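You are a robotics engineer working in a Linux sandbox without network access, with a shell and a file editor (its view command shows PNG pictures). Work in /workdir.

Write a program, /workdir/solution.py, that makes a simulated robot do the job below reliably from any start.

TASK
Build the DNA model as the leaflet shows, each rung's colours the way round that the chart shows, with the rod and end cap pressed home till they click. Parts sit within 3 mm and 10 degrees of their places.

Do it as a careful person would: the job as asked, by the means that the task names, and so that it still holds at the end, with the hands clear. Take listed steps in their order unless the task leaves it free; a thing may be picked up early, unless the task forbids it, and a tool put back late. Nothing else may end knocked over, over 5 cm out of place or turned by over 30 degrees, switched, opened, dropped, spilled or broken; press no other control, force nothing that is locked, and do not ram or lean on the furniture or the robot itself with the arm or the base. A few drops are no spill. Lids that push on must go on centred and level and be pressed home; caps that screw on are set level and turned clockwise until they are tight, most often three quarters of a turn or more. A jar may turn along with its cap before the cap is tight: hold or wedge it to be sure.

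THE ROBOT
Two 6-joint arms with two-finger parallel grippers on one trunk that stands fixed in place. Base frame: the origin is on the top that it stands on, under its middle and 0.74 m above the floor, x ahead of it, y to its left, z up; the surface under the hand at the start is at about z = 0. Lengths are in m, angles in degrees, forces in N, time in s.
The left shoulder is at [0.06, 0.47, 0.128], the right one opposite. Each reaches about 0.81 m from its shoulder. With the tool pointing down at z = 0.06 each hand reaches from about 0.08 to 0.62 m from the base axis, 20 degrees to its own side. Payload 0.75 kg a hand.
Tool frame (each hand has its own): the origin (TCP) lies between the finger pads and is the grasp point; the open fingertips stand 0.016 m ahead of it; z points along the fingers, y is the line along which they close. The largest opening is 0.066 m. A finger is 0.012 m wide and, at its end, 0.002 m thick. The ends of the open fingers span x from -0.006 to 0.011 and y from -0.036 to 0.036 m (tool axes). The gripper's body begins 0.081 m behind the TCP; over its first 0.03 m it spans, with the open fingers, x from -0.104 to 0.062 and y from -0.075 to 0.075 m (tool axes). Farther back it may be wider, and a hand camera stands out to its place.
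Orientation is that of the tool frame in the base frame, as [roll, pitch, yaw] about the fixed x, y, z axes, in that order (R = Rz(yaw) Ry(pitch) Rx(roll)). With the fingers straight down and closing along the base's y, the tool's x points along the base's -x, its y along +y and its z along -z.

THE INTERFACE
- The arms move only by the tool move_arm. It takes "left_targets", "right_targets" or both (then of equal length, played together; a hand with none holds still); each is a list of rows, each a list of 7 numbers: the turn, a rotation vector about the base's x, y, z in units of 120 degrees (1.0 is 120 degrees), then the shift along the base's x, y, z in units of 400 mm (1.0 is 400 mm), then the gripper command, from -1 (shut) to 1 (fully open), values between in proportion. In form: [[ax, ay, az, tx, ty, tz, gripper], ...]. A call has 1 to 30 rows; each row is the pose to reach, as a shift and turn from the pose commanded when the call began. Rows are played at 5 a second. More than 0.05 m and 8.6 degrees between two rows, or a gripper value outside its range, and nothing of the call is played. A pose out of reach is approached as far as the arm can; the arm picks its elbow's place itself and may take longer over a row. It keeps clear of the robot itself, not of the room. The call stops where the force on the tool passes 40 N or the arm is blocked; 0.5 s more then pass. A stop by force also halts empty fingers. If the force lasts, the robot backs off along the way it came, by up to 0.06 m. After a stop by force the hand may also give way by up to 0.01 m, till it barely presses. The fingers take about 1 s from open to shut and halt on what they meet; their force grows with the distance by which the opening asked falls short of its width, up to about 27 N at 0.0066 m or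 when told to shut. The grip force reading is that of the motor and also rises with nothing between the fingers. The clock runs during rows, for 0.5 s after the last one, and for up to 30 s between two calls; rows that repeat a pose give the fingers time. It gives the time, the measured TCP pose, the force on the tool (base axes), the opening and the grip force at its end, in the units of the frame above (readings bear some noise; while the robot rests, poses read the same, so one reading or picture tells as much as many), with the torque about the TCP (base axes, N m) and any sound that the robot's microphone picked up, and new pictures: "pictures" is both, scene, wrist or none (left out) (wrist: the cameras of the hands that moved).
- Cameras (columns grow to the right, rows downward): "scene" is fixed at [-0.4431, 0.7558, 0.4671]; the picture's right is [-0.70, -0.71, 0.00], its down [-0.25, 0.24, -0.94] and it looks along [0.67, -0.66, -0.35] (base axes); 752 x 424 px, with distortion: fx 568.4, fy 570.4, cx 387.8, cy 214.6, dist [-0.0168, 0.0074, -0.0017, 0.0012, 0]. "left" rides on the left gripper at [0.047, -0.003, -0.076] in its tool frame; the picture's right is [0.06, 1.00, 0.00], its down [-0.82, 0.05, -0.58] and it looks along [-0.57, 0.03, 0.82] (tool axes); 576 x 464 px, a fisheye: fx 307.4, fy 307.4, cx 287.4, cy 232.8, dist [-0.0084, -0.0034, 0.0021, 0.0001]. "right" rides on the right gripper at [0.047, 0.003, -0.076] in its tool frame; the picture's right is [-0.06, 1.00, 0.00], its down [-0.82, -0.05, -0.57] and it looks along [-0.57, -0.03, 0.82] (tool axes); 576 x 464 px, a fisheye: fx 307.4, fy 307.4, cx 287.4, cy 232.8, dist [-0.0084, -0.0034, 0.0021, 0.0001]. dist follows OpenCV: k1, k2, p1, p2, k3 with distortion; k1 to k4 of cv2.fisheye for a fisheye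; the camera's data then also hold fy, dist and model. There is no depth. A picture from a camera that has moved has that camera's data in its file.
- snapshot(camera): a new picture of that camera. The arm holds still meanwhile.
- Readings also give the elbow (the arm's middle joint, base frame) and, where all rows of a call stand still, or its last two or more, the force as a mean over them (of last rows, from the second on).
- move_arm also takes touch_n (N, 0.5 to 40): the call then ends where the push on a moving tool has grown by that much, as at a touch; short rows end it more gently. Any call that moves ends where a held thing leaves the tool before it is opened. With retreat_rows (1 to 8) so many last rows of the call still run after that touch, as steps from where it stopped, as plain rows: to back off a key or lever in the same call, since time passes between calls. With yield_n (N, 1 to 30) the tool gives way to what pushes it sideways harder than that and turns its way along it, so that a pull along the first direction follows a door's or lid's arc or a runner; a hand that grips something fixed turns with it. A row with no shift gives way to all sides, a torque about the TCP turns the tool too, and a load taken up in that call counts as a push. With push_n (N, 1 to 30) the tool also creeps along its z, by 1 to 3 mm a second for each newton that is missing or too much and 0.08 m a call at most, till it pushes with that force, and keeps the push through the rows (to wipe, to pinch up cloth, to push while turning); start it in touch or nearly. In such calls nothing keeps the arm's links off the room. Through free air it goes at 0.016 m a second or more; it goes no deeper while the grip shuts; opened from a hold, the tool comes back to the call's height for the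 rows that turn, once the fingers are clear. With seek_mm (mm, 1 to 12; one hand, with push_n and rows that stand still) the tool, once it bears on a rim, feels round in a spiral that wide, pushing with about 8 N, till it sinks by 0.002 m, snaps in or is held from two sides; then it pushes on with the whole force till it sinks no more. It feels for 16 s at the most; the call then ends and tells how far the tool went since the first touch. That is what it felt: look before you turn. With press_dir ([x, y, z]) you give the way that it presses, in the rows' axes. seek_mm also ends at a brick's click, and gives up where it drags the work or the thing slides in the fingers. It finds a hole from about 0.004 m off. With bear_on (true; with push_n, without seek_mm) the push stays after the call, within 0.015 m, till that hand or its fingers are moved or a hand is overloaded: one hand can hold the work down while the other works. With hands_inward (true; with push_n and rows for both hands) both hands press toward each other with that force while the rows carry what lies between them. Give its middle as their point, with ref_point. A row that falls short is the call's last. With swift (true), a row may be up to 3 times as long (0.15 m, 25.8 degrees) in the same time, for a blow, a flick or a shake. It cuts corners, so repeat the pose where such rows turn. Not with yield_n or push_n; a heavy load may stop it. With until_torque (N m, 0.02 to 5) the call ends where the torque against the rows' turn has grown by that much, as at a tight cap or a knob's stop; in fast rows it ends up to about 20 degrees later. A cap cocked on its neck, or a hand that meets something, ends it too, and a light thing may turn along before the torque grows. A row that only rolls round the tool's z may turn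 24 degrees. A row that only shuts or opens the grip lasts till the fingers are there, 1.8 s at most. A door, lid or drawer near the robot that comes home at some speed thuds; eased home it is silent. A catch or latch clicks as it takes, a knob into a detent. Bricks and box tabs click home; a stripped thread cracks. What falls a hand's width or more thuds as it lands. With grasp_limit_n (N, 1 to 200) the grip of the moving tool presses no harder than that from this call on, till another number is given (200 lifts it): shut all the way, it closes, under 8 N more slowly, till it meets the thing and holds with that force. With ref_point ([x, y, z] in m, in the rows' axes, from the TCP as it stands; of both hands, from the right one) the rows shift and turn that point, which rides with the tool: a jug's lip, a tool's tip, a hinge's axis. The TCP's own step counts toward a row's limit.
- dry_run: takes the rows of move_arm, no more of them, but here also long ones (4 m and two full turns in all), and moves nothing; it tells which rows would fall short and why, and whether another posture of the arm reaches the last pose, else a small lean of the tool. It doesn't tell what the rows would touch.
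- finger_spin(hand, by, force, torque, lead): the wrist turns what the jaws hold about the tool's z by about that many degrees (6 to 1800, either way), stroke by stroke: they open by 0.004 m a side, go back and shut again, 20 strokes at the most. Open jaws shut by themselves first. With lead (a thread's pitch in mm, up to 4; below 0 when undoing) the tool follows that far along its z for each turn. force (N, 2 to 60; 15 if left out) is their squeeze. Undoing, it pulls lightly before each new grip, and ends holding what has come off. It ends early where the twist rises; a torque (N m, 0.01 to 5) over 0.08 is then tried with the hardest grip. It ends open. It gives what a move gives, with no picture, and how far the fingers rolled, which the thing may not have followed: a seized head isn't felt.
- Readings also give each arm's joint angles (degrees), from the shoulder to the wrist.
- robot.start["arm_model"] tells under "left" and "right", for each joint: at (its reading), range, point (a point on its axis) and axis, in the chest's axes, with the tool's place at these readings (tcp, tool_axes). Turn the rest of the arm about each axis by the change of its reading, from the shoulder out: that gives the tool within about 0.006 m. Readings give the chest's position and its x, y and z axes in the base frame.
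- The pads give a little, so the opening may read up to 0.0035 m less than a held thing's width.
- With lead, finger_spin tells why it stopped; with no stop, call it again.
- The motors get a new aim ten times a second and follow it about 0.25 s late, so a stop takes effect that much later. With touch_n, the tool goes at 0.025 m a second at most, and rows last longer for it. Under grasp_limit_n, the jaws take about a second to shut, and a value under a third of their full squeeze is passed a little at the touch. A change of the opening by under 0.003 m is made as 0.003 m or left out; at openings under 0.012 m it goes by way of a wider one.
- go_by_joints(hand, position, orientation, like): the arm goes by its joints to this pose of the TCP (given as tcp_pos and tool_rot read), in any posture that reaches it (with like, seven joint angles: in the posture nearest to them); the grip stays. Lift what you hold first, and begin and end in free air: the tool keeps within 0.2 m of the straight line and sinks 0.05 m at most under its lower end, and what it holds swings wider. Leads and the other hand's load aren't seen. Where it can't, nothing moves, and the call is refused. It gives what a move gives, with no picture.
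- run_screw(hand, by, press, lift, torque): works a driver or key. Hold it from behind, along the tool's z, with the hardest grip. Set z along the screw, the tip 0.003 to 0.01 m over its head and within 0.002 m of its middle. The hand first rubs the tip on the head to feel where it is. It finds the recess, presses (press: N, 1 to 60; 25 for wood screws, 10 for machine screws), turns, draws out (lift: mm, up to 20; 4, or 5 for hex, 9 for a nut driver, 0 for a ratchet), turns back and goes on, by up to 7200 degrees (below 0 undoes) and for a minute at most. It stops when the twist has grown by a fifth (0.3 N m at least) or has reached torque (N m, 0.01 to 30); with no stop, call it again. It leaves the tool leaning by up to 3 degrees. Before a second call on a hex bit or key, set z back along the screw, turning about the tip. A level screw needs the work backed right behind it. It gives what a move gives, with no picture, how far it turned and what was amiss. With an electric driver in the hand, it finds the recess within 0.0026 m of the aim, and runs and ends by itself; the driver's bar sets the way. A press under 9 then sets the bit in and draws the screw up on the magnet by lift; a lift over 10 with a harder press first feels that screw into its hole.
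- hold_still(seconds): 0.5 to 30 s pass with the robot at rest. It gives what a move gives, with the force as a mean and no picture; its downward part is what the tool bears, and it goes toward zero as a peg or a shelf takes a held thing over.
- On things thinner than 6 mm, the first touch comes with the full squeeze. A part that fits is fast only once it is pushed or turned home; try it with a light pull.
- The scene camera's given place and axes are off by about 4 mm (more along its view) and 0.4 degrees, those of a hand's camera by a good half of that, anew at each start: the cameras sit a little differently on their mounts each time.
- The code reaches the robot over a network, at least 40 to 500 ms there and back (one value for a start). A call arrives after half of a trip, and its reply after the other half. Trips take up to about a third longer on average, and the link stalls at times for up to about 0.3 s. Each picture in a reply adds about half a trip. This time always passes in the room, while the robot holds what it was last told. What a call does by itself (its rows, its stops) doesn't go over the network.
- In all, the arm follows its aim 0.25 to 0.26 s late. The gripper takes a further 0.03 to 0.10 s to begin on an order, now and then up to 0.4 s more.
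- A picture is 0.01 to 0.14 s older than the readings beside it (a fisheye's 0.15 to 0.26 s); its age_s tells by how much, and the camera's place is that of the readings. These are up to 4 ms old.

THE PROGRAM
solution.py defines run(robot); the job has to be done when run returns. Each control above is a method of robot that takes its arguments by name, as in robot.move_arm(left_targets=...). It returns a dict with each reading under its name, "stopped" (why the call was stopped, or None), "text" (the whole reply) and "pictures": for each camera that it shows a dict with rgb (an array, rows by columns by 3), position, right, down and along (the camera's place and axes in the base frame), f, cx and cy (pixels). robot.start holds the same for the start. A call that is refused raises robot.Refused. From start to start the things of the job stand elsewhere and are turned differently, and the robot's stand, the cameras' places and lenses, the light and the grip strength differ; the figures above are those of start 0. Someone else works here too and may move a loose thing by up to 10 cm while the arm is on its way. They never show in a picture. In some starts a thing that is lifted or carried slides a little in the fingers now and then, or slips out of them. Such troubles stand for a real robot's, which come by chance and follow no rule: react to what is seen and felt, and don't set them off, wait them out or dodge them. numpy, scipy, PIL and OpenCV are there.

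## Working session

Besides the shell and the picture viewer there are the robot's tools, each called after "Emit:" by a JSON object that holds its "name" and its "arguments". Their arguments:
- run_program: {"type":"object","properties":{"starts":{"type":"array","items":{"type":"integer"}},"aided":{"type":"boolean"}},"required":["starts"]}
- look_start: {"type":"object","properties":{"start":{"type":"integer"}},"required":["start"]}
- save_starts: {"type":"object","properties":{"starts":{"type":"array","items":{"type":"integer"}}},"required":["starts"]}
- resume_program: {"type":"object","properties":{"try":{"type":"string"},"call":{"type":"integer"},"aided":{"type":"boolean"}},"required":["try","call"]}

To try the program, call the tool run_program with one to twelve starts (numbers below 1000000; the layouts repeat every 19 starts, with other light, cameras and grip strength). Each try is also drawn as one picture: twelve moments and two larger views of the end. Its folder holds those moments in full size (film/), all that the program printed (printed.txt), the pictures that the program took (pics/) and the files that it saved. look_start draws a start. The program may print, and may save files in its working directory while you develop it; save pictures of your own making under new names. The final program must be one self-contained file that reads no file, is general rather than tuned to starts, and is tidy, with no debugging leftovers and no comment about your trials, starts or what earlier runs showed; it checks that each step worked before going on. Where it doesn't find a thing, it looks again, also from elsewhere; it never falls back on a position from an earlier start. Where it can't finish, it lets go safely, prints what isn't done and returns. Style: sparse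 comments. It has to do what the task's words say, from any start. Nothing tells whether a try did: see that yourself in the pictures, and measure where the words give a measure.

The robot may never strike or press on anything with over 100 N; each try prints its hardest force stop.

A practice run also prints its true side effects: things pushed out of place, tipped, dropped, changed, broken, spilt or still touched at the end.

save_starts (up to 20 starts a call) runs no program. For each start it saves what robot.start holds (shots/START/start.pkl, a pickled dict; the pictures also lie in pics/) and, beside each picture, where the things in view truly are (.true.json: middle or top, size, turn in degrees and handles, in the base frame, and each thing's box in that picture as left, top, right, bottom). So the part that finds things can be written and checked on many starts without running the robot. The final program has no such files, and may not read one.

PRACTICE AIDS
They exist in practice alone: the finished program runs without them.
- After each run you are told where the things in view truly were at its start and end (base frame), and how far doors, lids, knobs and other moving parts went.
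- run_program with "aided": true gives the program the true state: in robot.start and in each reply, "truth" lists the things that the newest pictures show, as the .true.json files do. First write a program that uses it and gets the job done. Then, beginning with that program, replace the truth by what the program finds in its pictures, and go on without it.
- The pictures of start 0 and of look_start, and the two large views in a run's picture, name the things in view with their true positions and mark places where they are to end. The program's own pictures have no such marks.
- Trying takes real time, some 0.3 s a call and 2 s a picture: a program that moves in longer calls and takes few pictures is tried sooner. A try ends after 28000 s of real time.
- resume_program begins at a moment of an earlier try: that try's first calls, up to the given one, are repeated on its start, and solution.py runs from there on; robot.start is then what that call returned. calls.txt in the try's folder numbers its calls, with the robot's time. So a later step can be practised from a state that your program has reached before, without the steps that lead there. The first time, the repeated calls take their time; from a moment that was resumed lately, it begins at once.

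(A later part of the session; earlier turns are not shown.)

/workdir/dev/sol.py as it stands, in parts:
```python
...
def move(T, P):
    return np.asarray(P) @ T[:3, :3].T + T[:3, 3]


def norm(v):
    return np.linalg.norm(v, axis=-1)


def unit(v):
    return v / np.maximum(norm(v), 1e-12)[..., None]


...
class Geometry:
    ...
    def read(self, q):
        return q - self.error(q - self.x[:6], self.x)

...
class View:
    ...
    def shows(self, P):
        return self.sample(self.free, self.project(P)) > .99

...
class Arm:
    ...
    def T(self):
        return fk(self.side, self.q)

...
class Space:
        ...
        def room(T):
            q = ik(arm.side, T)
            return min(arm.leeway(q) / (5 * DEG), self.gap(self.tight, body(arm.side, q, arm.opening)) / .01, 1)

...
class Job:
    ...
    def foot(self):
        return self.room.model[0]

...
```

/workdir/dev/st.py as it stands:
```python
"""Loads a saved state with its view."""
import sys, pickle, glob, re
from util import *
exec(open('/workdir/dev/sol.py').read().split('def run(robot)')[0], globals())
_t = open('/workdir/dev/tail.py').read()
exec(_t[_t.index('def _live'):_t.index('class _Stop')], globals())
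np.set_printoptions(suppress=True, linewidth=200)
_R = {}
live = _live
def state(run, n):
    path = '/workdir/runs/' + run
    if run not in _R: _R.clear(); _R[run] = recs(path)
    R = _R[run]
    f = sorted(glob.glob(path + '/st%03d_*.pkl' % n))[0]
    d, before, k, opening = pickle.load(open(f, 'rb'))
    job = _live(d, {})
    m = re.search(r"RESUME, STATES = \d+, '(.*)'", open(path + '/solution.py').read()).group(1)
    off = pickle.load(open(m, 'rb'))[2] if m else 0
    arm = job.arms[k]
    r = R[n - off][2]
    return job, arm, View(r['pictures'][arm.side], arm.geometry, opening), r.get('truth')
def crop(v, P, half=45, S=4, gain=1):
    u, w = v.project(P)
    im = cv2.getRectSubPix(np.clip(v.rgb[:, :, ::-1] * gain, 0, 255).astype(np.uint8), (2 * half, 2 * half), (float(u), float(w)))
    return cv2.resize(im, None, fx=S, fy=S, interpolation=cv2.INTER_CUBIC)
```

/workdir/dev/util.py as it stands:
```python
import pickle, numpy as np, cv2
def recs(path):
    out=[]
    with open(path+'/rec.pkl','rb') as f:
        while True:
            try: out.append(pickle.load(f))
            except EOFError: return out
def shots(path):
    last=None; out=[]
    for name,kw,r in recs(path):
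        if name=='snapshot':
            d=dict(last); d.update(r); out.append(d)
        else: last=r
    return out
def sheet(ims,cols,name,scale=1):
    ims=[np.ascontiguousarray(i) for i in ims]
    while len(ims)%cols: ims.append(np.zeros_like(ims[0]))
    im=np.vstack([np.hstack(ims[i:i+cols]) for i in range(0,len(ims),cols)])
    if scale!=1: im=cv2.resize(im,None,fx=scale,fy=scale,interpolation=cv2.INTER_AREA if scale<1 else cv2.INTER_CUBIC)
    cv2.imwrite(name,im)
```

View /tmp/a.jpg

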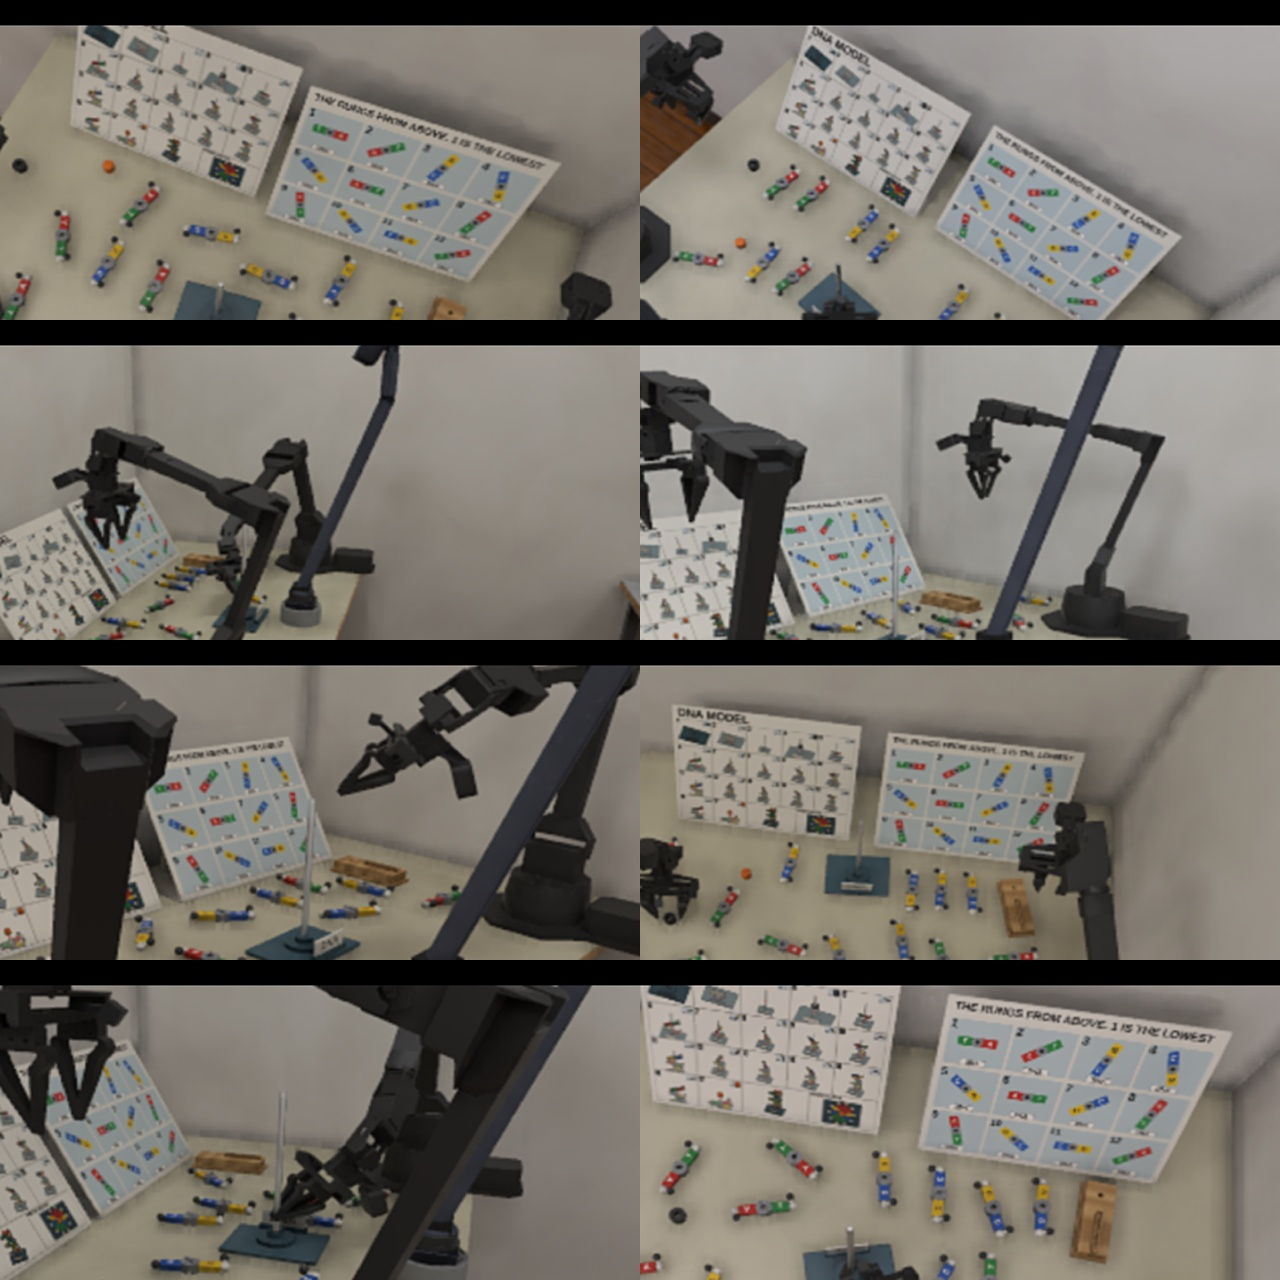

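```bash
cd /workdir/runs; grep -h "THERE" 026_*/log.txt | awk '{k=$2; if(k=="yellow")k="red"; printf "%s %.3f %.3f %.2f\n",k,$3,$4,$3/$4}' | sort -k1,1 -k4,4nr | awk '{if(c[$1]++<5)print}'; python - <<'E'
import cv2,numpy as np,glob,re
ims=[]
for s in (20,24,25,31):
    t=open('026_start%d/log.txt'%s).read()
    i=t.index('CHECK spacer')
    n=int(re.findall(r'(\d+) fit spacer',t[:i])[-1]); n2=int(re.findall(r'(\d+) fit rod',t[:t.index('CHECK rod')])[-1])
    for k in (n,n2):
        ims.append(cv2.resize(cv2.imread('026_start%d/ov%03d_v.jpg'%(s,k))[100:800,200:1000],None,fx=.5,fy=.5,interpolation=cv2.INTER_AREA))
cv2.imwrite('/tmp/a.jpg',np.vstack([np.hstack(ims[i:i+4]) for i in range(0,8,4)]))
E
```

```text
cap 0.226 0.229 0.99
cap 0.205 0.210 0.98
cap 0.206 0.211 0.98
cap 0.212 0.216 0.98
cap 0.214 0.218 0.98
plate 0.243 0.256 0.95
plate 0.152 0.162 0.94
plate 0.149 0.161 0.93
plate 0.156 0.167 0.93
plate 0.167 0.179 0.93
red 0.228 0.249 0.92
red 0.230 0.250 0.92
red 0.233 0.254 0.92
red 0.235 0.255 0.92
red 0.249 0.270 0.92
rod 0.183 0.196 0.93
rod 0.172 0.187 0.92
rod 0.171 0.190 0.90
rod 0.221 0.245 0.90
rod 0.163 0.184 0.89
spacer 0.220 0.232 0.95
spacer 0.182 0.195 0.93
spacer 0.198 0.212 0.93
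spacer 0.220 0.236 0.93
spacer 0.195 0.214 0.91
```

View /tmp/a.jpg

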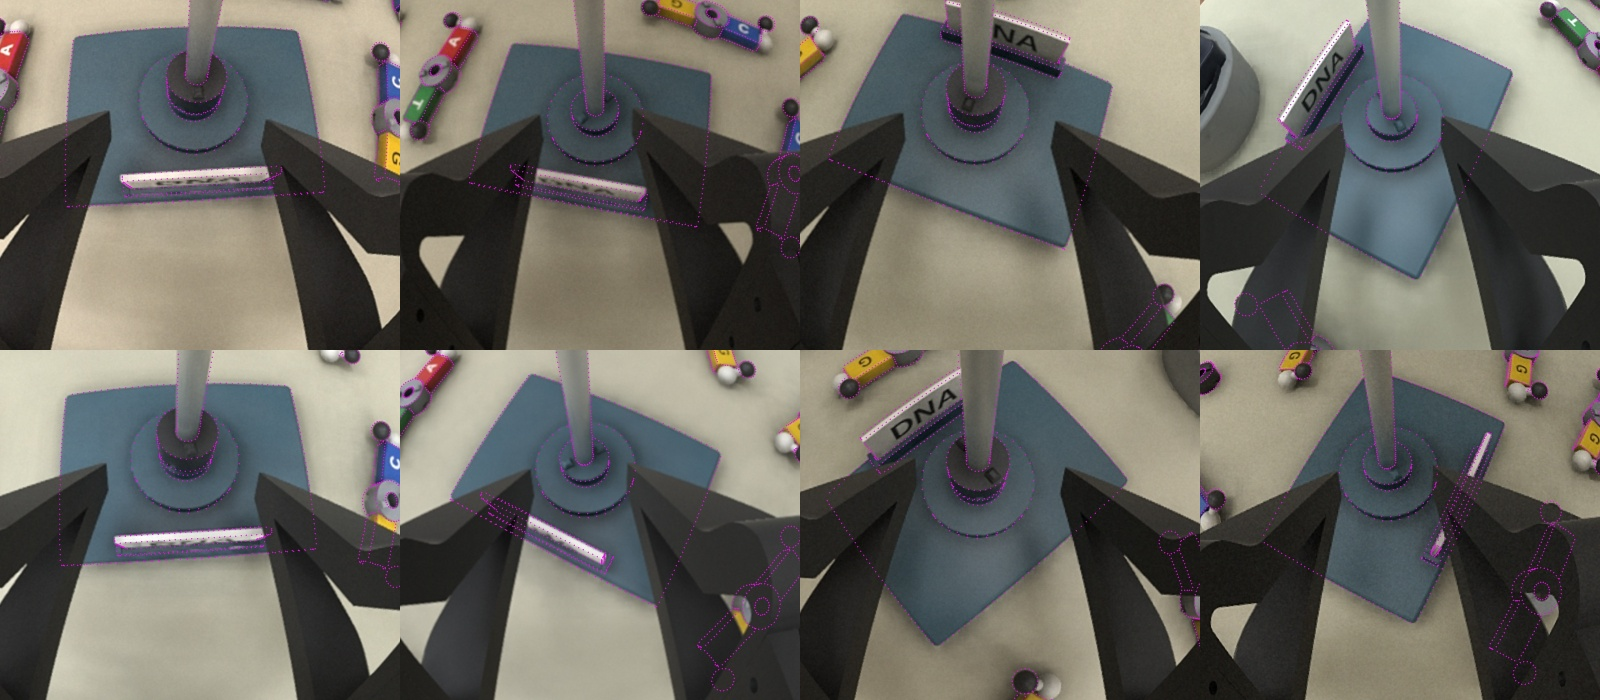

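```bash
cd /workdir/dev; cat > q.py <<'E'
from st import *
import os
ims=[]
for run in ('026_start20','026_start24','026_start31','026_start25'):
    got={1:None,-1:None}
    for f in sorted(glob.glob('/workdir/runs/%s/st*.pkl'%run))[3:30]:
        n=int(os.path.basename(f)[2:5])
        job,arm,v,tr=state(run,n)
        pl=[t for t in job.room.model if t.kind=='plate']
        if not pl: continue
        c=move(job.foot.T,(0,-.0465,.032))
        if not v.shows(c[None])[0]: continue
        d=unit(v.eye-c)@job.foot.T[:3,1]/norm(v.eye-c)
        s=int(np.sign(d))
        if got[s] is None or abs(d)>got[s][0]: got[s]=(abs(d),crop(v,c,60,3))
    ims.append(np.vstack([got[s][1] if got[s] else np.zeros((360,360,3),np.uint8) for s in (-1,1)]))
cv2.imwrite('/tmp/a.jpg',np.hstack(ims))
E
python q.py
```

```text
(no output)
```

View /tmp/a.jpg

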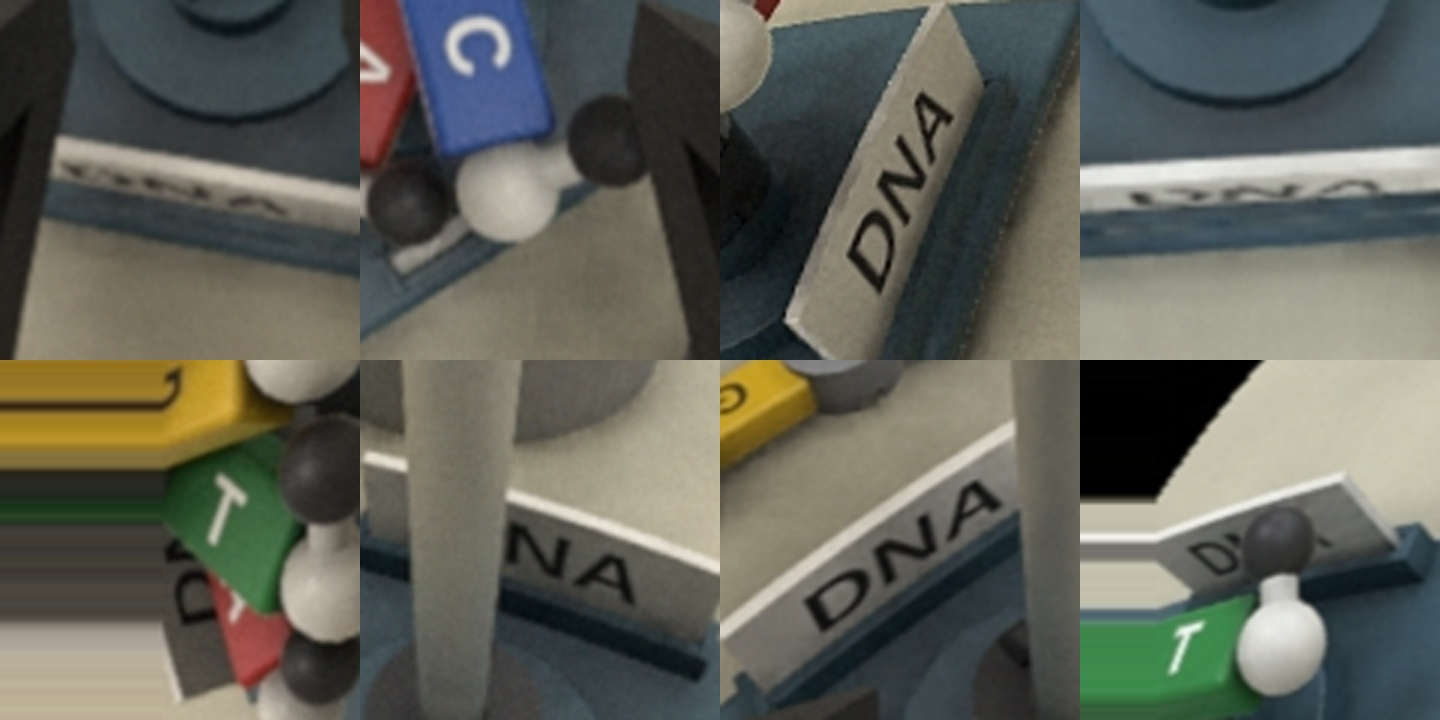

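Emit:
{"name": "run_program", "arguments": {"starts": [19,22,23,27,28,29,33,34,35,36,37], "aided": true}}

```text
start 19: the program ran to its end; ended at 1029 s after 552 calls; force stops 0; side effects: none; picture: runs/027_start19/film.png
truly, at the start (base frame, m): model foot middle [0.131, -0.013, 0.017], turned 101.0 degrees; black spacer middle [0.362, 0.131, 0.01], turned -149.0 degrees; red and green rung middle [0.141, -0.232, 0.012], turned -167.0 degrees; red and green rung middle [0.349, 0.361, 0.012], turned -85.0 degrees; yellow and blue rung middle [0.152, 0.183, 0.012], turned 5.0 degrees; yellow and blue rung middle [0.317, 0.044, 0.012], turned -9.0 degrees; yellow and blue rung middle [0.34, -0.511, 0.012], turned -34.0 degrees; red and green rung middle [0.179, 0.115, 0.012], turned 3.0 degrees; yellow and blue rung middle [0.303, -0.082, 0.012], turned -58.0 degrees; red and green rung middle [0.202, 0.267, 0.012], turned -1.0 degrees; red and green rung middle [0.324, 0.19, 0.012], turned 0.0 degrees; yellow and blue rung middle [0.116, -0.151, 0.012], turned -2.0 degrees; yellow and blue rung middle [0.314, -0.206, 0.012], turned 166.0 degrees; red and green rung middle [0.029, -0.345, 0.012], turned 2.0 degrees; name plate middle [0.238, -0.363, 0.043], turned -13.0 degrees; centre rod middle [0.309, -0.38, 0.13], turned -103.0 degrees
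truly, at the end (base frame, m): model foot middle [0.131, -0.013, 0.017], turned 101.0 degrees; black spacer middle [0.131, -0.013, 0.04], turned -114.0 degrees; red and green rung middle [0.131, -0.013, 0.073], turned -43.0 degrees; red and green rung middle [0.131, -0.013, 0.185], turned -151.0 degrees; yellow and blue rung middle [0.131, -0.013, 0.105], turned 29.0 degrees; yellow and blue rung middle [0.131, -0.013, 0.217], turned 101.0 degrees; yellow and blue rung middle [0.131, -0.013, 0.153], turned -42.0 degrees; red and green rung middle [0.131, -0.013, 0.057], turned 101.0 degrees; yellow and blue rung middle [0.131, -0.013, 0.121], turned 65.0 degrees; red and green rung middle [0.131, -0.013, 0.169], turned 174.0 degrees; red and green rung middle [0.131, -0.013, 0.137], turned -78.0 degrees; yellow and blue rung middle [0.131, -0.013, 0.089], turned 173.0 degrees; yellow and blue rung middle [0.131, -0.013, 0.201], turned -115.0 degrees; red and green rung middle [0.131, -0.013, 0.233], turned 137.0 degrees; name plate middle [0.177, -0.004, 0.028], turned -79.0 degrees; end cap middle [0.131, -0.013, 0.254], turned 178.0 degrees
16 steps;

start 22: the program ran to its end; ended at 882 s after 520 calls; force stops 0; side effects: none; picture: runs/027_start22/film.png
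truly, at the start (base frame, m): model foot middle [0.234, -0.009, 0.017], turned -19.0 degrees; black spacer middle [0.12, 0.298, 0.01], turned -66.0 degrees; red and green rung middle [0.144, -0.169, 0.012], turned -41.0 degrees; red and green rung middle [0.38, 0.407, 0.012], turned 121.0 degrees; yellow and blue rung middle [0.283, 0.137, 0.012], turned 8.0 degrees; yellow and blue rung middle [0.437, 0.091, 0.012], turned 170.0 degrees; yellow and blue rung middle [0.443, -0.264, 0.012], turned 10.0 degrees; red and green rung middle [0.418, 0.207, 0.012], turned 77.0 degrees; yellow and blue rung middle [0.397, -0.044, 0.012], turned -127.0 degrees; red and green rung middle [0.217, 0.438, 0.012], turned -161.0 degrees; red and green rung middle [0.142, 0.174, 0.012], turned -119.0 degrees; yellow and blue rung middle [0.395, -0.149, 0.012], turned 0.0 degrees; yellow and blue rung middle [0.442, -0.529, 0.012], turned 9.0 degrees; red and green rung middle [0.256, -0.416, 0.012], turned 95.0 degrees; name plate middle [0.406, -0.406, 0.043], turned 5.0 degrees; centre rod middle [0.479, -0.4, 0.13], turned -85.0 degrees
truly, at the end (base frame, m): model foot middle [0.234, -0.009, 0.017], turned -19.0 degrees; black spacer middle [0.234, -0.009, 0.04], turned 125.0 degrees; red and green rung middle [0.234, -0.008, 0.057], turned -19.0 degrees; red and green rung middle [0.234, -0.009, 0.169], turned 53.0 degrees; yellow and blue rung middle [0.234, -0.009, 0.105], turned -92.0 degrees; yellow and blue rung middle [0.234, -0.009, 0.153], turned -163.0 degrees; yellow and blue rung middle [0.234, -0.009, 0.089], turned 52.0 degrees; red and green rung middle [0.234, -0.009, 0.137], turned 160.0 degrees; yellow and blue rung middle [0.234, -0.009, 0.121],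 turned -56.0 degrees; red and green rung middle [0.234, -0.009, 0.233], turned 17.0 degrees; red and green rung middle [0.234, -0.009, 0.185], turned 89.0 degrees; yellow and blue rung middle [0.234, -0.009, 0.201], turned 124.0 degrees; yellow and blue rung middle [0.234, -0.008, 0.217], turned -20.0 degrees; red and green rung middle [0.234, -0.009, 0.073], turned -164.0 degrees; name plate middle [0.218, -0.052, 0.028], turned -19.0 degrees; end cap middle [0.234, -0.009, 0.254], turned 75.0 degrees
16 steps;

start 23: the program ran to its end; ended at 274 s after 138 calls; force stops 0; side effects: none; picture: runs/027_start23/film.png
truly, at the start (base frame, m): model foot middle [0.421, 0.037, 0.017], turned -100.0 degrees; black spacer middle [0.203, 0.395, 0.01], turned -20.0 degrees; red and green rung middle [0.288, -0.196, 0.012], turned -85.0 degrees; red and green rung middle [0.388, 0.305, 0.012], turned -4.0 degrees; yellow and blue rung middle [0.421, 0.495, 0.012], turned -170.0 degrees; yellow and blue rung middle [0.432, 0.169, 0.012], turned -173.0 degrees; yellow and blue rung middle [0.323, -0.468, 0.012], turned 38.0 degrees; red and green rung middle [0.395, 0.39, 0.012], turned -159.0 degrees; yellow and blue rung middle [0.436, -0.116, 0.012], turned 179.0 degrees; red and green rung middle [0.147, 0.286, 0.012], turned 111.0 degrees; red and green rung middle [0.424, 0.24, 0.012], turned 0.0 degrees; yellow and blue rung middle [0.221, 0.016, 0.012], turned -118.0 degrees; yellow and blue rung middle [0.464, -0.206, 0.012], turned -4.0 degrees; red and green rung middle [0.2, -0.327, 0.012], turned -77.0 degrees; name plate middle [0.387, -0.342, 0.043], turned 34.0 degrees; centre rod middle [0.447, -0.301, 0.13], turned -56.0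 degrees
truly, at the end (base frame, m): model foot middle [0.421, 0.037, 0.017], turned -100.0 degrees; black spacer middle [0.203, 0.395, 0.01], turned -20.0 degrees; red and green rung middle [0.288, -0.196, 0.012], turned -85.0 degrees; red and green rung middle [0.388, 0.305, 0.012], turned -4.0 degrees; yellow and blue rung middle [0.421, 0.495, 0.012], turned -170.0 degrees; yellow and blue rung middle [0.432, 0.169, 0.012], turned -173.0 degrees; yellow and blue rung middle [0.323, -0.468, 0.012], turned 38.0 degrees; red and green rung middle [0.395, 0.39, 0.012], turned -159.0 degrees; yellow and blue rung middle [0.436, -0.116, 0.012], turned 179.0 degrees; red and green rung middle [0.147, 0.286, 0.012], turned 111.0 degrees; red and green rung middle [0.424, 0.24, 0.012], turned 0.0 degrees; yellow and blue rung middle [0.221, 0.016, 0.012], turned -118.0 degrees; yellow and blue rung middle [0.464, -0.206, 0.012], turned -4.0 degrees; red and green rung middle [0.2, -0.327, 0.012], turned -77.0 degrees; name plate middle [0.387, -0.342, 0.043], turned 34.0 degrees; centre rod middle [0.447, -0.301, 0.13], turned -56.0 degrees
0 steps; ['50:plate:there is no way to take it', '64:plate:no clear way', '77:plate:there is no way to take it', '88:plate:there is no way to take it', '101:plate:there is no way to take it', '114:plate:there is no way to take it', '125:plate:there is no way to take it', '138:plate:there is no way to take it']

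start 27: the program ran to its end; ended at 1091 s after 621 calls; force stops 0; side effects: none; picture: runs/027_start27/film.png
truly, at the start (base frame, m): model foot middle [0.333, -0.13, 0.017], turned -92.0 degrees; black spacer middle [0.338, 0.345, 0.01], turned 111.0 degrees; red and green rung middle [0.108, -0.185, 0.012], turned 97.0 degrees; red and green rung middle [0.428, 0.333, 0.012], turned -75.0 degrees; yellow and blue rung middle [0.22, 0.196, 0.012], turned 0.0 degrees; yellow and blue rung middle [0.406, 0.058, 0.012], turned -150.0 degrees; yellow and blue rung middle [0.404, -0.499, 0.012], turned 127.0 degrees; red and green rung middle [0.269, 0.098, 0.012], turned -9.0 degrees; yellow and blue rung middle [0.474, -0.135, 0.012], turned -107.0 degrees; red and green rung middle [0.117, 0.285, 0.012], turned 17.0 degrees; red and green rung middle [0.358, 0.205, 0.012], turned 20.0 degrees; yellow and blue rung middle [0.178, -0.051, 0.012], turned -90.0 degrees; yellow and blue rung middle [0.454, -0.254, 0.012], turned -2.0 degrees; red and green rung middle [0.245, -0.343, 0.012], turned -108.0 degrees; name plate middle [0.389, -0.387, 0.043], turned 1.0 degrees; centre rod middle [0.462, -0.386, 0.13], turned -89.0 degrees
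truly, at the end (base frame, m): model foot middle [0.333, -0.13, 0.017], turned -92.0 degrees; black spacer middle [0.333, -0.13, 0.04], turned 51.0 degrees; red and green rung middle [0.333, -0.131, 0.057], turned -93.0 degrees; red and green rung middle [0.332, -0.131, 0.233], turned -59.0 degrees; yellow and blue rung middle [0.332, -0.13, 0.217], turned -95.0 degrees; yellow and blue rung middle [0.333, -0.13, 0.089], turned -23.0 degrees; yellow and blue rung middle [0.333, -0.13, 0.105], turned -167.0 degrees; red and green rung middle [0.333, -0.131, 0.073], turned 122.0 degrees; yellow and blue rung middle [0.333, -0.131, 0.121], turned -131.0 degrees; red and green rung middle [0.333, -0.13, 0.185], turned 12.0 degrees; red and green rung middle [0.333, -0.13, 0.169], turned -23.0 degrees; yellow and blue rung middle [0.333, -0.13, 0.201], turned 48.0 degrees; yellow and blue rung middle [0.333, -0.13, 0.153], turned 122.0 degrees; red and green rung middle [0.333, -0.131, 0.137], turned 85.0 degrees; name plate middle [0.288, -0.129, 0.028], turned -92.0 degrees; centre rod middle [0.333, -0.13, 0.134], turned -47.0 degrees
16 steps;

start 28: the program ran to its end; ended at 989 s after 558 calls; force stops 0; side effects: none; picture: runs/027_start28/film.png
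truly, at the start (base frame, m): model foot middle [0.281, -0.059, 0.017], turned -178.0 degrees; black spacer middle [0.13, 0.304, 0.01], turned 64.0 degrees; red and green rung middle [0.313, -0.246, 0.012], turned 0.0 degrees; red and green rung middle [0.349, 0.297, 0.012], turned 72.0 degrees; yellow and blue rung middle [0.195, 0.19, 0.012], turned 6.0 degrees; yellow and blue rung middle [0.426, 0.106, 0.012], turned 20.0 degrees; yellow and blue rung middle [0.452, -0.423, 0.012], turned -13.0 degrees; red and green rung middle [0.198, 0.09, 0.012], turned 17.0 degrees; yellow and blue rung middle [0.447, -0.204, 0.012], turned -180.0 degrees; red and green rung middle [0.32, 0.436, 0.012], turned -148.0 degrees; red and green rung middle [0.393, 0.191, 0.012], turned 0.0 degrees; yellow and blue rung middle [0.274, -0.177, 0.012], turned 177.0 degrees; yellow and blue rung middle [0.446, -0.126, 0.012], turned 7.0 degrees; red and green rung middle [0.169, -0.29, 0.012], turned -22.0 degrees; name plate middle [0.258, -0.413, 0.043], turned 2.0 degrees; centre rod middle [0.331, -0.411, 0.13], turned -88.0 degrees
truly, at the end (base frame, m): model foot middle [0.281, -0.059, 0.017], turned -178.0 degrees; black spacer middle [0.282, -0.059, 0.04], turned 145.0 degrees; red and green rung middle [0.282, -0.059, 0.073], turned 38.0 degrees; red and green rung middle [0.281, -0.059, 0.137], turned 2.0 degrees; yellow and blue rung middle [0.281, -0.059, 0.089], turned -106.0 degrees; yellow and blue rung middle [0.281, -0.059, 0.153], turned 38.0 degrees; yellow and blue rung middle [0.281, -0.059, 0.217], turned -178.0 degrees; red and green rung middle [0.281, -0.059, 0.233], turned -142.0 degrees; yellow and blue rung middle [0.282, -0.059, 0.121], turned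 146.0 degrees; red and green rung middle [0.281, -0.059, 0.185], turned -71.0 degrees; red and green rung middle [0.281, -0.059, 0.169], turned -106.0 degrees; yellow and blue rung middle [0.281, -0.059, 0.105], turned 110.0 degrees; yellow and blue rung middle [0.281, -0.059, 0.201], turned -34.0 degrees; red and green rung middle [0.282, -0.059, 0.057], turned -178.0 degrees; name plate middle [0.28, -0.015, 0.028], turned 2.0 degrees; end cap middle [0.281, -0.059, 0.254], turned -176.0 degrees
16 steps;

start 29: the program ran to its end; ended at 1187 s after 626 calls; force stops 0; side effects: none; picture: runs/027_start29/film.png
truly, at the start (base frame, m): model foot middle [0.185, -0.089, 0.017], turned -15.0 degrees; black spacer middle [0.256, 0.046, 0.01], turned 90.0 degrees; red and green rung middle [0.214, -0.238, 0.012], turned 163.0 degrees; red and green rung middle [0.399, 0.39, 0.012], turned -63.0 degrees; yellow and blue rung middle [0.14, 0.28, 0.012], turned 176.0 degrees; yellow and blue rung middle [0.391, 0.115, 0.012], turned -168.0 degrees; yellow and blue rung middle [0.432, -0.321, 0.012], turned 0.0 degrees; red and green rung middle [0.136, 0.116, 0.012], turned 0.0 degrees; yellow and blue rung middle [0.39, -0.143, 0.012], turned 3.0 degrees; red and green rung middle [0.37, 0.287, 0.012], turned -2.0 degrees; red and green rung middle [0.344, 0.217, 0.012], turned -3.0 degrees; yellow and blue rung middle [0.357, -0.008, 0.012], turned 110.0 degrees; yellow and blue rung middle [0.351, -0.225, 0.012], turned -2.0 degrees; red and green rung middle [0.283, -0.323, 0.012], turned 6.0 degrees; name plate middle [0.35, -0.414, 0.043], turned -13.0 degrees; centre rod middle [0.421, -0.431, 0.13], turned -103.0 degrees
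truly, at the end (base frame, m): model foot middle [0.185, -0.089, 0.017], turned -15.0 degrees; black spacer middle [0.185, -0.089, 0.04], turned 129.0 degrees; red and green rung middle [0.185, -0.089, 0.057], turned -16.0 degrees; red and green rung middle [0.185, -0.09, 0.185], turned 92.0 degrees; yellow and blue rung middle [0.185, -0.089, 0.105], turned -88.0 degrees; yellow and blue rung middle [0.185, -0.089, 0.201], turned 129.0 degrees; yellow and blue rung middle [0.185, -0.089, 0.217], turned -14.0 degrees; red and green rung middle [0.185, -0.089, 0.073], turned -160.0 degrees; yellow and blue rung middle [0.185, -0.09, 0.153], turned -160.0 degrees; red and green rung middle [0.185, -0.089, 0.233], turned 23.0 degrees; red and green rung middle [0.185, -0.09, 0.169], turned 56.0 degrees; yellow and blue rung middle [0.185, -0.089, 0.121], turned -52.0 degrees; yellow and blue rung middle [0.185, -0.089, 0.089], turned 56.0 degrees; red and green rung middle [0.185, -0.089, 0.137], turned 164.0 degrees; name plate middle [0.173, -0.133, 0.028], turned -15.0 degrees; end cap middle [0.185, -0.089, 0.254], turned 102.0 degrees
16 steps;

start 33: the program ran to its end; ended at 913 s after 508 calls; force stops 0; side effects: none; picture: runs/027_start33/film.png
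truly, at the start (base frame, m): model foot middle [0.234, 0.02, 0.017], turned -90.0 degrees; black spacer middle [0.259, 0.504, 0.01], turned -61.0 degrees; red and green rung middle [0.244, -0.258, 0.012], turned 106.0 degrees; red and green rung middle [0.374, 0.315, 0.012], turned 1.0 degrees; yellow and blue rung middle [0.142, 0.249, 0.012], turned -23.0 degrees; yellow and blue rung middle [0.366, 0.168, 0.012], turned -174.0 degrees; yellow and blue rung middle [0.363, -0.295, 0.012], turned 1.0 degrees; red and green rung middle [0.199, 0.154, 0.012], turned -171.0 degrees; yellow and blue rung middle [0.366, -0.069, 0.012], turned -65.0 degrees; red and green rung middle [0.224, 0.374, 0.012], turned 85.0 degrees; red and green rung middle [0.3, 0.244, 0.012], turned 6.0 degrees; yellow and blue rung middle [0.199, -0.119, 0.012], turned -22.0 degrees; yellow and blue rung middle [0.382, -0.193, 0.012], turned -19.0 degrees; red and green rung middle [0.098, -0.307, 0.012], turned -70.0 degrees; name plate middle [0.304, -0.395, 0.043], turned 1.0 degrees; centre rod middle [0.377, -0.393, 0.13], turned -89.0 degrees
truly, at the end (base frame, m): model foot middle [0.234, 0.02, 0.017], turned -90.0 degrees; black spacer middle [0.234, 0.02, 0.04], turned 53.0 degrees; red and green rung middle [0.234, 0.02, 0.233], turned -54.0 degrees; red and green rung middle [0.234, 0.02, 0.185], turned 18.0 degrees; yellow and blue rung middle [0.234, 0.02, 0.121], turned -126.0 degrees; yellow and blue rung middle [0.234, 0.02, 0.105], turned -162.0 degrees; yellow and blue rung middle [0.234, 0.02, 0.201], turned 54.0 degrees; red and green rung middle [0.234, 0.02, 0.057], turned -91.0 degrees; yellow and blue rung middle [0.234, 0.02, 0.217], turned -90.0 degrees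; red and green rung middle [0.234, 0.02, 0.169], turned -18.0 degrees; red and green rung middle [0.234, 0.02, 0.137], turned 90.0 degrees; yellow and blue rung middle [0.234, 0.02, 0.089], turned -18.0 degrees; yellow and blue rung middle [0.234, 0.02, 0.153], turned 126.0 degrees; red and green rung middle [0.234, 0.02, 0.073], turned 126.0 degrees; name plate middle [0.189, 0.021, 0.028], turned -90.0 degrees; end cap middle [0.234, 0.02, 0.254], turned 177.0 degrees
16 steps;

start 34: the program ran to its end; ended at 902 s after 560 calls; force stops 0; side effects: none; picture: runs/027_start34/film.png
truly, at the start (base frame, m): model foot middle [0.173, 0.015, 0.017], turned -111.0 degrees; black spacer middle [0.131, 0.354, 0.01], turned 152.0 degrees; red and green rung middle [0.04, -0.18, 0.012], turned 160.0 degrees; red and green rung middle [0.426, 0.403, 0.012], turned -74.0 degrees; yellow and blue rung middle [0.347, 0.019, 0.012], turned -162.0 degrees; yellow and blue rung middle [0.274, 0.198, 0.012], turned -67.0 degrees; yellow and blue rung middle [0.399, -0.293, 0.012], turned -7.0 degrees; red and green rung middle [0.394, 0.265, 0.012], turned 157.0 degrees; yellow and blue rung middle [0.382, -0.107, 0.012], turned 17.0 degrees; red and green rung middle [0.04, 0.234, 0.012], turned -142.0 degrees; red and green rung middle [0.251, 0.495, 0.012], turned 1.0 degrees; yellow and blue rung middle [0.242, -0.161, 0.012], turned -162.0 degrees; yellow and blue rung middle [0.392, -0.215, 0.012], turned -2.0 degrees; red and green rung middle [0.175, -0.344, 0.012], turned -92.0 degrees; name plate middle [0.322, -0.385, 0.043], turned -7.0 degrees; centre rod middle [0.394, -0.394, 0.13], turned -97.0 degrees
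truly, at the end (base frame, m): model foot middle [0.173, 0.015, 0.017], turned -111.0 degrees; black spacer middle [0.172, 0.015, 0.04], turned -148.0 degrees; red and green rung middle [0.172, 0.014, 0.073], turned 105.0 degrees; red and green rung middle [0.173, 0.015, 0.057], turned -111.0 degrees; yellow and blue rung middle [0.172, 0.015, 0.105], turned 178.0 degrees; yellow and blue rung middle [0.173, 0.014, 0.121], turned -147.0 degrees; yellow and blue rung middle [0.172, 0.015, 0.217], turned -112.0 degrees; red and green rung middle [0.173, 0.015, 0.169], turned -40.0 degrees; yellow and blue rung middle [0.172, 0.015, 0.201], turned 33.0 degrees; red and green rung middle [0.173, 0.015, 0.233], turned -77.0 degrees; red and green rung middle [0.172, 0.014, 0.137], turned 70.0 degrees; yellow and blue rung middle [0.172, 0.014, 0.089], turned -39.0 degrees; yellow and blue rung middle [0.173, 0.014, 0.153], turned 105.0 degrees; red and green rung middle [0.173, 0.015, 0.185], turned -4.0 degrees; name plate middle [0.13, 0.032, 0.028], turned -111.0 degrees; end cap middle [0.173, 0.015, 0.254], turned -11.0 degrees
16 steps; ['473:red:it is not in sight']

start 35: the program ran to its end; ended at 948 s after 569 calls; force stops 0; side effects: none; picture: runs/027_start35/film.png
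truly, at the start (base frame, m): model foot middle [0.195, 0.036, 0.017], turned -88.0 degrees; black spacer middle [0.167, 0.207, 0.01], turned -168.0 degrees; red and green rung middle [0.256, -0.496, 0.012], turned 149.0 degrees; red and green rung middle [0.398, 0.356, 0.012], turned 29.0 degrees; yellow and blue rung middle [0.265, 0.494, 0.012], turned -180.0 degrees; yellow and blue rung middle [0.374, 0.154, 0.012], turned 152.0 degrees; yellow and blue rung middle [0.392, -0.253, 0.012], turned 25.0 degrees; red and green rung middle [0.045, 0.262, 0.012], turned 0.0 degrees; yellow and blue rung middle [0.41, 0.016, 0.012], turned -73.0 degrees; red and green rung middle [0.407, 0.461, 0.012], turned -20.0 degrees; red and green rung middle [0.404, 0.248, 0.012], turned 0.0 degrees; yellow and blue rung middle [0.221, -0.114, 0.012], turned -158.0 degrees; yellow and blue rung middle [0.359, -0.121, 0.012], turned -46.0 degrees; red and green rung middle [0.245, -0.258, 0.012], turned -145.0 degrees; name plate middle [0.301, -0.358, 0.043], turned 0.0 degrees; centre rod middle [0.374, -0.358, 0.13], turned -90.0 degrees
truly, at the end (base frame, m): model foot middle [0.195, 0.036, 0.017], turned -88.0 degrees; black spacer middle [0.195, 0.036, 0.04], turned -124.0 degrees; red and green rung middle [0.195, 0.036, 0.233], turned -50.0 degrees; red and green rung middle [0.195, 0.036, 0.169], turned -14.0 degrees; yellow and blue rung middle [0.195, 0.036, 0.089], turned -14.0 degrees; yellow and blue rung middle [0.195, 0.036, 0.121], turned -122.0 degrees; yellow and blue rung middle [0.195, 0.036, 0.201], turned 59.0 degrees; red and green rung middle [0.195, 0.036, 0.057], turned -88.0 degrees; yellow and blue rung middle [0.195, 0.036, 0.153], turned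 129.0 degrees; red and green rung middle [0.195, 0.035, 0.185], turned 23.0 degrees; red and green rung middle [0.195, 0.036, 0.137], turned 93.0 degrees; yellow and blue rung middle [0.195, 0.036, 0.105], turned -158.0 degrees; yellow and blue rung middle [0.194, 0.036, 0.217], turned -85.0 degrees; red and green rung middle [0.195, 0.036, 0.073], turned 128.0 degrees; name plate middle [0.149, 0.034, 0.028], turned -88.0 degrees; end cap middle [0.195, 0.036, 0.254], turned 2.0 degrees
16 steps; ['519:cap:stopped in row 9 (left hand): the held thing left the tool; the comman']

start 36: the program ran to its end; ended at 1148 s after 677 calls; force stops 0; side effects: none; picture: runs/027_start36/film.png
truly, at the start (base frame, m): model foot middle [0.192, -0.039, 0.017], turned 72.0 degrees; black spacer middle [0.242, 0.221, 0.01], turned -119.0 degrees; red and green rung middle [0.277, -0.244, 0.012], turned 167.0 degrees; red and green rung middle [0.419, 0.299, 0.012], turned 67.0 degrees; yellow and blue rung middle [0.325, -0.017, 0.012], turned -85.0 degrees; yellow and blue rung middle [0.371, 0.433, 0.012], turned 147.0 degrees; yellow and blue rung middle [0.426, -0.376, 0.012], turned -5.0 degrees; red and green rung middle [0.294, 0.109, 0.012], turned 172.0 degrees; yellow and blue rung middle [0.421, -0.139, 0.012], turned -180.0 degrees; red and green rung middle [0.153, 0.127, 0.012], turned 144.0 degrees; red and green rung middle [0.438, 0.17, 0.012], turned 24.0 degrees; yellow and blue rung middle [0.441, -0.026, 0.012], turned -112.0 degrees; yellow and blue rung middle [0.428, -0.28, 0.012], turned -2.0 degrees; red and green rung middle [0.287, -0.357, 0.012], turned -26.0 degrees; name plate middle [0.258, -0.467, 0.043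], turned 5.0 degrees; centre rod middle [0.33, -0.461, 0.13], turned -85.0 degrees
truly, at the end (base frame, m): model foot middle [0.192, -0.039, 0.017], turned 72.0 degrees; black spacer middle [0.192, -0.039, 0.04], turned -145.0 degrees; red and green rung middle [0.192, -0.039, 0.073], turned -72.0 degrees; red and green rung middle [0.192, -0.039, 0.057], turned 71.0 degrees; yellow and blue rung middle [0.192, -0.039, 0.105], turned 0.0 degrees; yellow and blue rung middle [0.193, -0.039, 0.153], turned -72.0 degrees; yellow and blue rung middle [0.192, -0.039, 0.121], turned 36.0 degrees; red and green rung middle [0.192, -0.039, 0.137], turned -109.0 degrees; yellow and blue rung middle [0.192, -0.039, 0.217], turned 72.0 degrees; red and green rung middle [0.192, -0.039, 0.169], turned 144.0 degrees; red and green rung middle [0.192, -0.039, 0.185], turned 180.0 degrees; yellow and blue rung middle [0.192, -0.039, 0.201], turned -144.0 degrees; yellow and blue rung middle [0.192, -0.039, 0.089], turned 143.0 degrees; red and green rung middle [0.192, -0.039, 0.233], turned 107.0 degrees; name plate middle [0.237, -0.053, 0.028], turned 72.0 degrees; end cap middle [0.192, -0.039, 0.254], turned 34.0 degrees
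16 steps; ['50:plate:there is no way to take it', '76:plate:there is no way to take it', '103:plate:there is no way to take it', '126:plate:there is no way to take it', '151:plate:there is no way to take it', '592:red:it is not in sight']

start 37: the program ran to its end; ended at 1034 s after 588 calls; force stops 0; side effects: none; picture: runs/027_start37/film.png
truly, at the start (base frame, m): model foot middle [0.256, -0.023, 0.017], turned 107.0 degrees; black spacer middle [0.367, 0.467, 0.01], turned -45.0 degrees; red and green rung middle [0.27, -0.254, 0.012], turned -172.0 degrees; red and green rung middle [0.145, 0.168, 0.012], turned 173.0 degrees; yellow and blue rung middle [0.292, 0.202, 0.012], turned -25.0 degrees; yellow and blue rung middle [0.377, 0.365, 0.012], turned 175.0 degrees; yellow and blue rung middle [0.427, -0.306, 0.012], turned -127.0 degrees; red and green rung middle [0.279, 0.115, 0.012], turned 3.0 degrees; yellow and blue rung middle [0.42, -0.193, 0.012], turned 177.0 degrees; red and green rung middle [0.202, 0.4, 0.012], turned -145.0 degrees; red and green rung middle [0.421, 0.15, 0.012], turned 112.0 degrees; yellow and blue rung middle [0.278, -0.154, 0.012], turned 179.0 degrees; yellow and blue rung middle [0.42, -0.114, 0.012], turned -166.0 degrees; red and green rung middle [0.282, -0.35, 0.012], turned 8.0 degrees; name plate middle [0.265, -0.451, 0.043], turned -25.0 degrees; centre rod middle [0.331, -0.482, 0.13], turned -115.0 degrees
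truly, at the end (base frame, m): model foot middle [0.256, -0.023, 0.017], turned 107.0 degrees; black spacer middle [0.256, -0.023, 0.04], turned -111.0 degrees; red and green rung middle [0.256, -0.024, 0.073], turned -38.0 degrees; red and green rung middle [0.256, -0.024, 0.169], turned 179.0 degrees; yellow and blue rung middle [0.256, -0.024, 0.105], turned 35.0 degrees; yellow and blue rung middle [0.256, -0.024, 0.121], turned 71.0 degrees; yellow and blue rung middle [0.256, -0.024, 0.201], turned -109.0 degrees; red and green rung middle [0.257, -0.023, 0.233], turned 143.0 degrees; yellow and blue rung middle [0.256, -0.023, 0.153], turned -37.0 degrees; red and green rung middle [0.256, -0.024, 0.137], turned -73.0 degrees; red and green rung middle [0.256, -0.023, 0.057], turned 106.0 degrees; yellow and blue rung middle [0.256, -0.024, 0.089], turned 179.0 degrees; yellow and blue rung middle [0.257, -0.023, 0.217], turned 107.0 degrees; red and green rung middle [0.256, -0.024, 0.185], turned -145.0 degrees; name plate middle [0.301, -0.01, 0.028], turned -74.0 degrees; centre rod middle [0.256, -0.023, 0.134], turned -27.0 degrees
16 steps; ['356:red:stopped in row 8 (left hand): the held thing left the tool; the comman', '511:red:it is not in sight']
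```

```bash
cd /workdir/runs; grep -vE "glide" 027_start23/log.txt | cut -c1-220 | head -42; echo; grep -vE "glide|moved" 027_start36/log.txt | cut -c1-200 | head -14;  grep -E "move plate|plan plate" 027_start36/log.txt
```

```text
wall -0.4336000000000001
locate foot 1.05
  ways [(0.7555555555555555, 510), (0.9639737991266376, 883)]
locate holder 0.8
  ways [(0.7728494623655914, 575), (0.7277856135401974, 516)]
calibration 101 0.25673757319451346
   moved red [ 0.288 -0.199 -0.   ] 0.82 128 [ 0. -0.  0.]
TRUE foot [0.421, 0.037] -100 | 
STEP 0 plate after call 50 t 106
  TROUBLE plate there is no way to take it
TRUE foot [0.421, 0.037] -100 | 
   no way with margin 0.015 0 0
   no way with margin 0.005 0 1
   no way with margin 0.005 0 1
  TROUBLE plate no clear way
TRUE foot [0.421, 0.037] -100 | 
locate foot 1.04
  ways [(0.7352185089974294, 572), (0.9873949579831933, 705)]
locate holder 0.82
  ways [(0.6588235294117647, 224), (0.3130841121495327, 134)]
  SEARCH [('cap', 0.33, 0.5), ('red', 0.15, 0.28), ('red', 0.2, -0.33), ('red', 0.29, -0.2), ('red', 0.39, 0.3), ('red', 0.4, 0.39), ('red', 0.43, 0.24), ('spacer', 0.2, 0.39), ('yellow', 0.22, 0.01), ('yellow', 0.32, -0
  TROUBLE plate there is no way to take it
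TRUE foot [0.421, 0.037] -100 | 
locate foot 1.05
  ways [(0.7836166924265843, 507), (0.9304733727810651, 629)]
locate holder 0.86
  ways [(0.6072507552870091, 201), (0.3793103448275862, 121)]
  SEARCH [('cap', 0.33, 0.5), ('red', 0.15, 0.28), ('red', 0.2, -0.33), ('red', 0.29, -0.2), ('red', 0.39, 0.3), ('red', 0.4, 0.39), ('red', 0.43, 0.24), ('spacer', 0.2, 0.39), ('yellow', 0.22, 0.01), ('yellow', 0.32, -0
  TROUBLE plate there is no way to take it
TRUE foot [0.421, 0.037] -100 | 
locate foot 1.04
  ways [(0.7024793388429752, 425), (0.9490333919156415, 540)]
locate holder 0.8
  ways [(0.639344262295082, 195), (0.34726688102893893, 108)]
  SEARCH [('cap', 0.33, 0.5), ('red', 0.15, 0.28), ('red', 0.2, -0.33), ('red', 0.29, -0.2), ('red', 0.39, 0.3), ('red', 0.4, 0.39), ('red', 0.43, 0.24), ('spacer', 0.2, 0.39), ('yellow', 0.22, 0.01), ('yellow', 0.32, -0
  TROUBLE plate there is no way to take it
TRUE foot [0.421, 0.037] -100 | 
locate foot 1.04
  ways [(0.7821522309711286, 596), (0.9916897506925207, 716)]
locate holder 0.82
  ways [(0.6246153846153846, 203), (0.29723502304147464, 129)]
  SEARCH [('cap', 0.33, 0.5), ('red', 0.15, 0.28), ('red', 0.2, -0.33), ('red', 0.29, -0.2), ('red', 0.39, 0.3), ('red', 0.4, 0.39), ('red', 0.43, 0.24), ('spacer', 0.2, 0.39), ('yellow', 0.22, 0.01), ('yellow', 0.32, -0

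wall -0.6920000000000001
locate foot 1.05
  ways [(0.9475982532751092, 651), (0.7015558698727016, 496)]
locate holder 0.82
  ways [(0.742671009771987, 456), (0.6563011456628478, 401)]
calibration 113 0.24167203810813925
TRUE foot [0.192, -0.039] 72 | 
STEP 0 plate after call 50 t 91
  TROUBLE plate there is no way to take it
TRUE foot [0.192, -0.039] 72 | 
locate foot 1.04
  ways [(0.9312602291325696, 569), (0.7584097859327217, 496)]
locate holder 0.83
  ways [(0.7628705148205929, 489), (0.6741214057507987, 422)]
  plan plate ends 15 merit 1
  move plate right (0, 108, (16, 0, 24)) [ 0.257 -0.466  0.026] [ 0.235 -0.053  0.011] True
```

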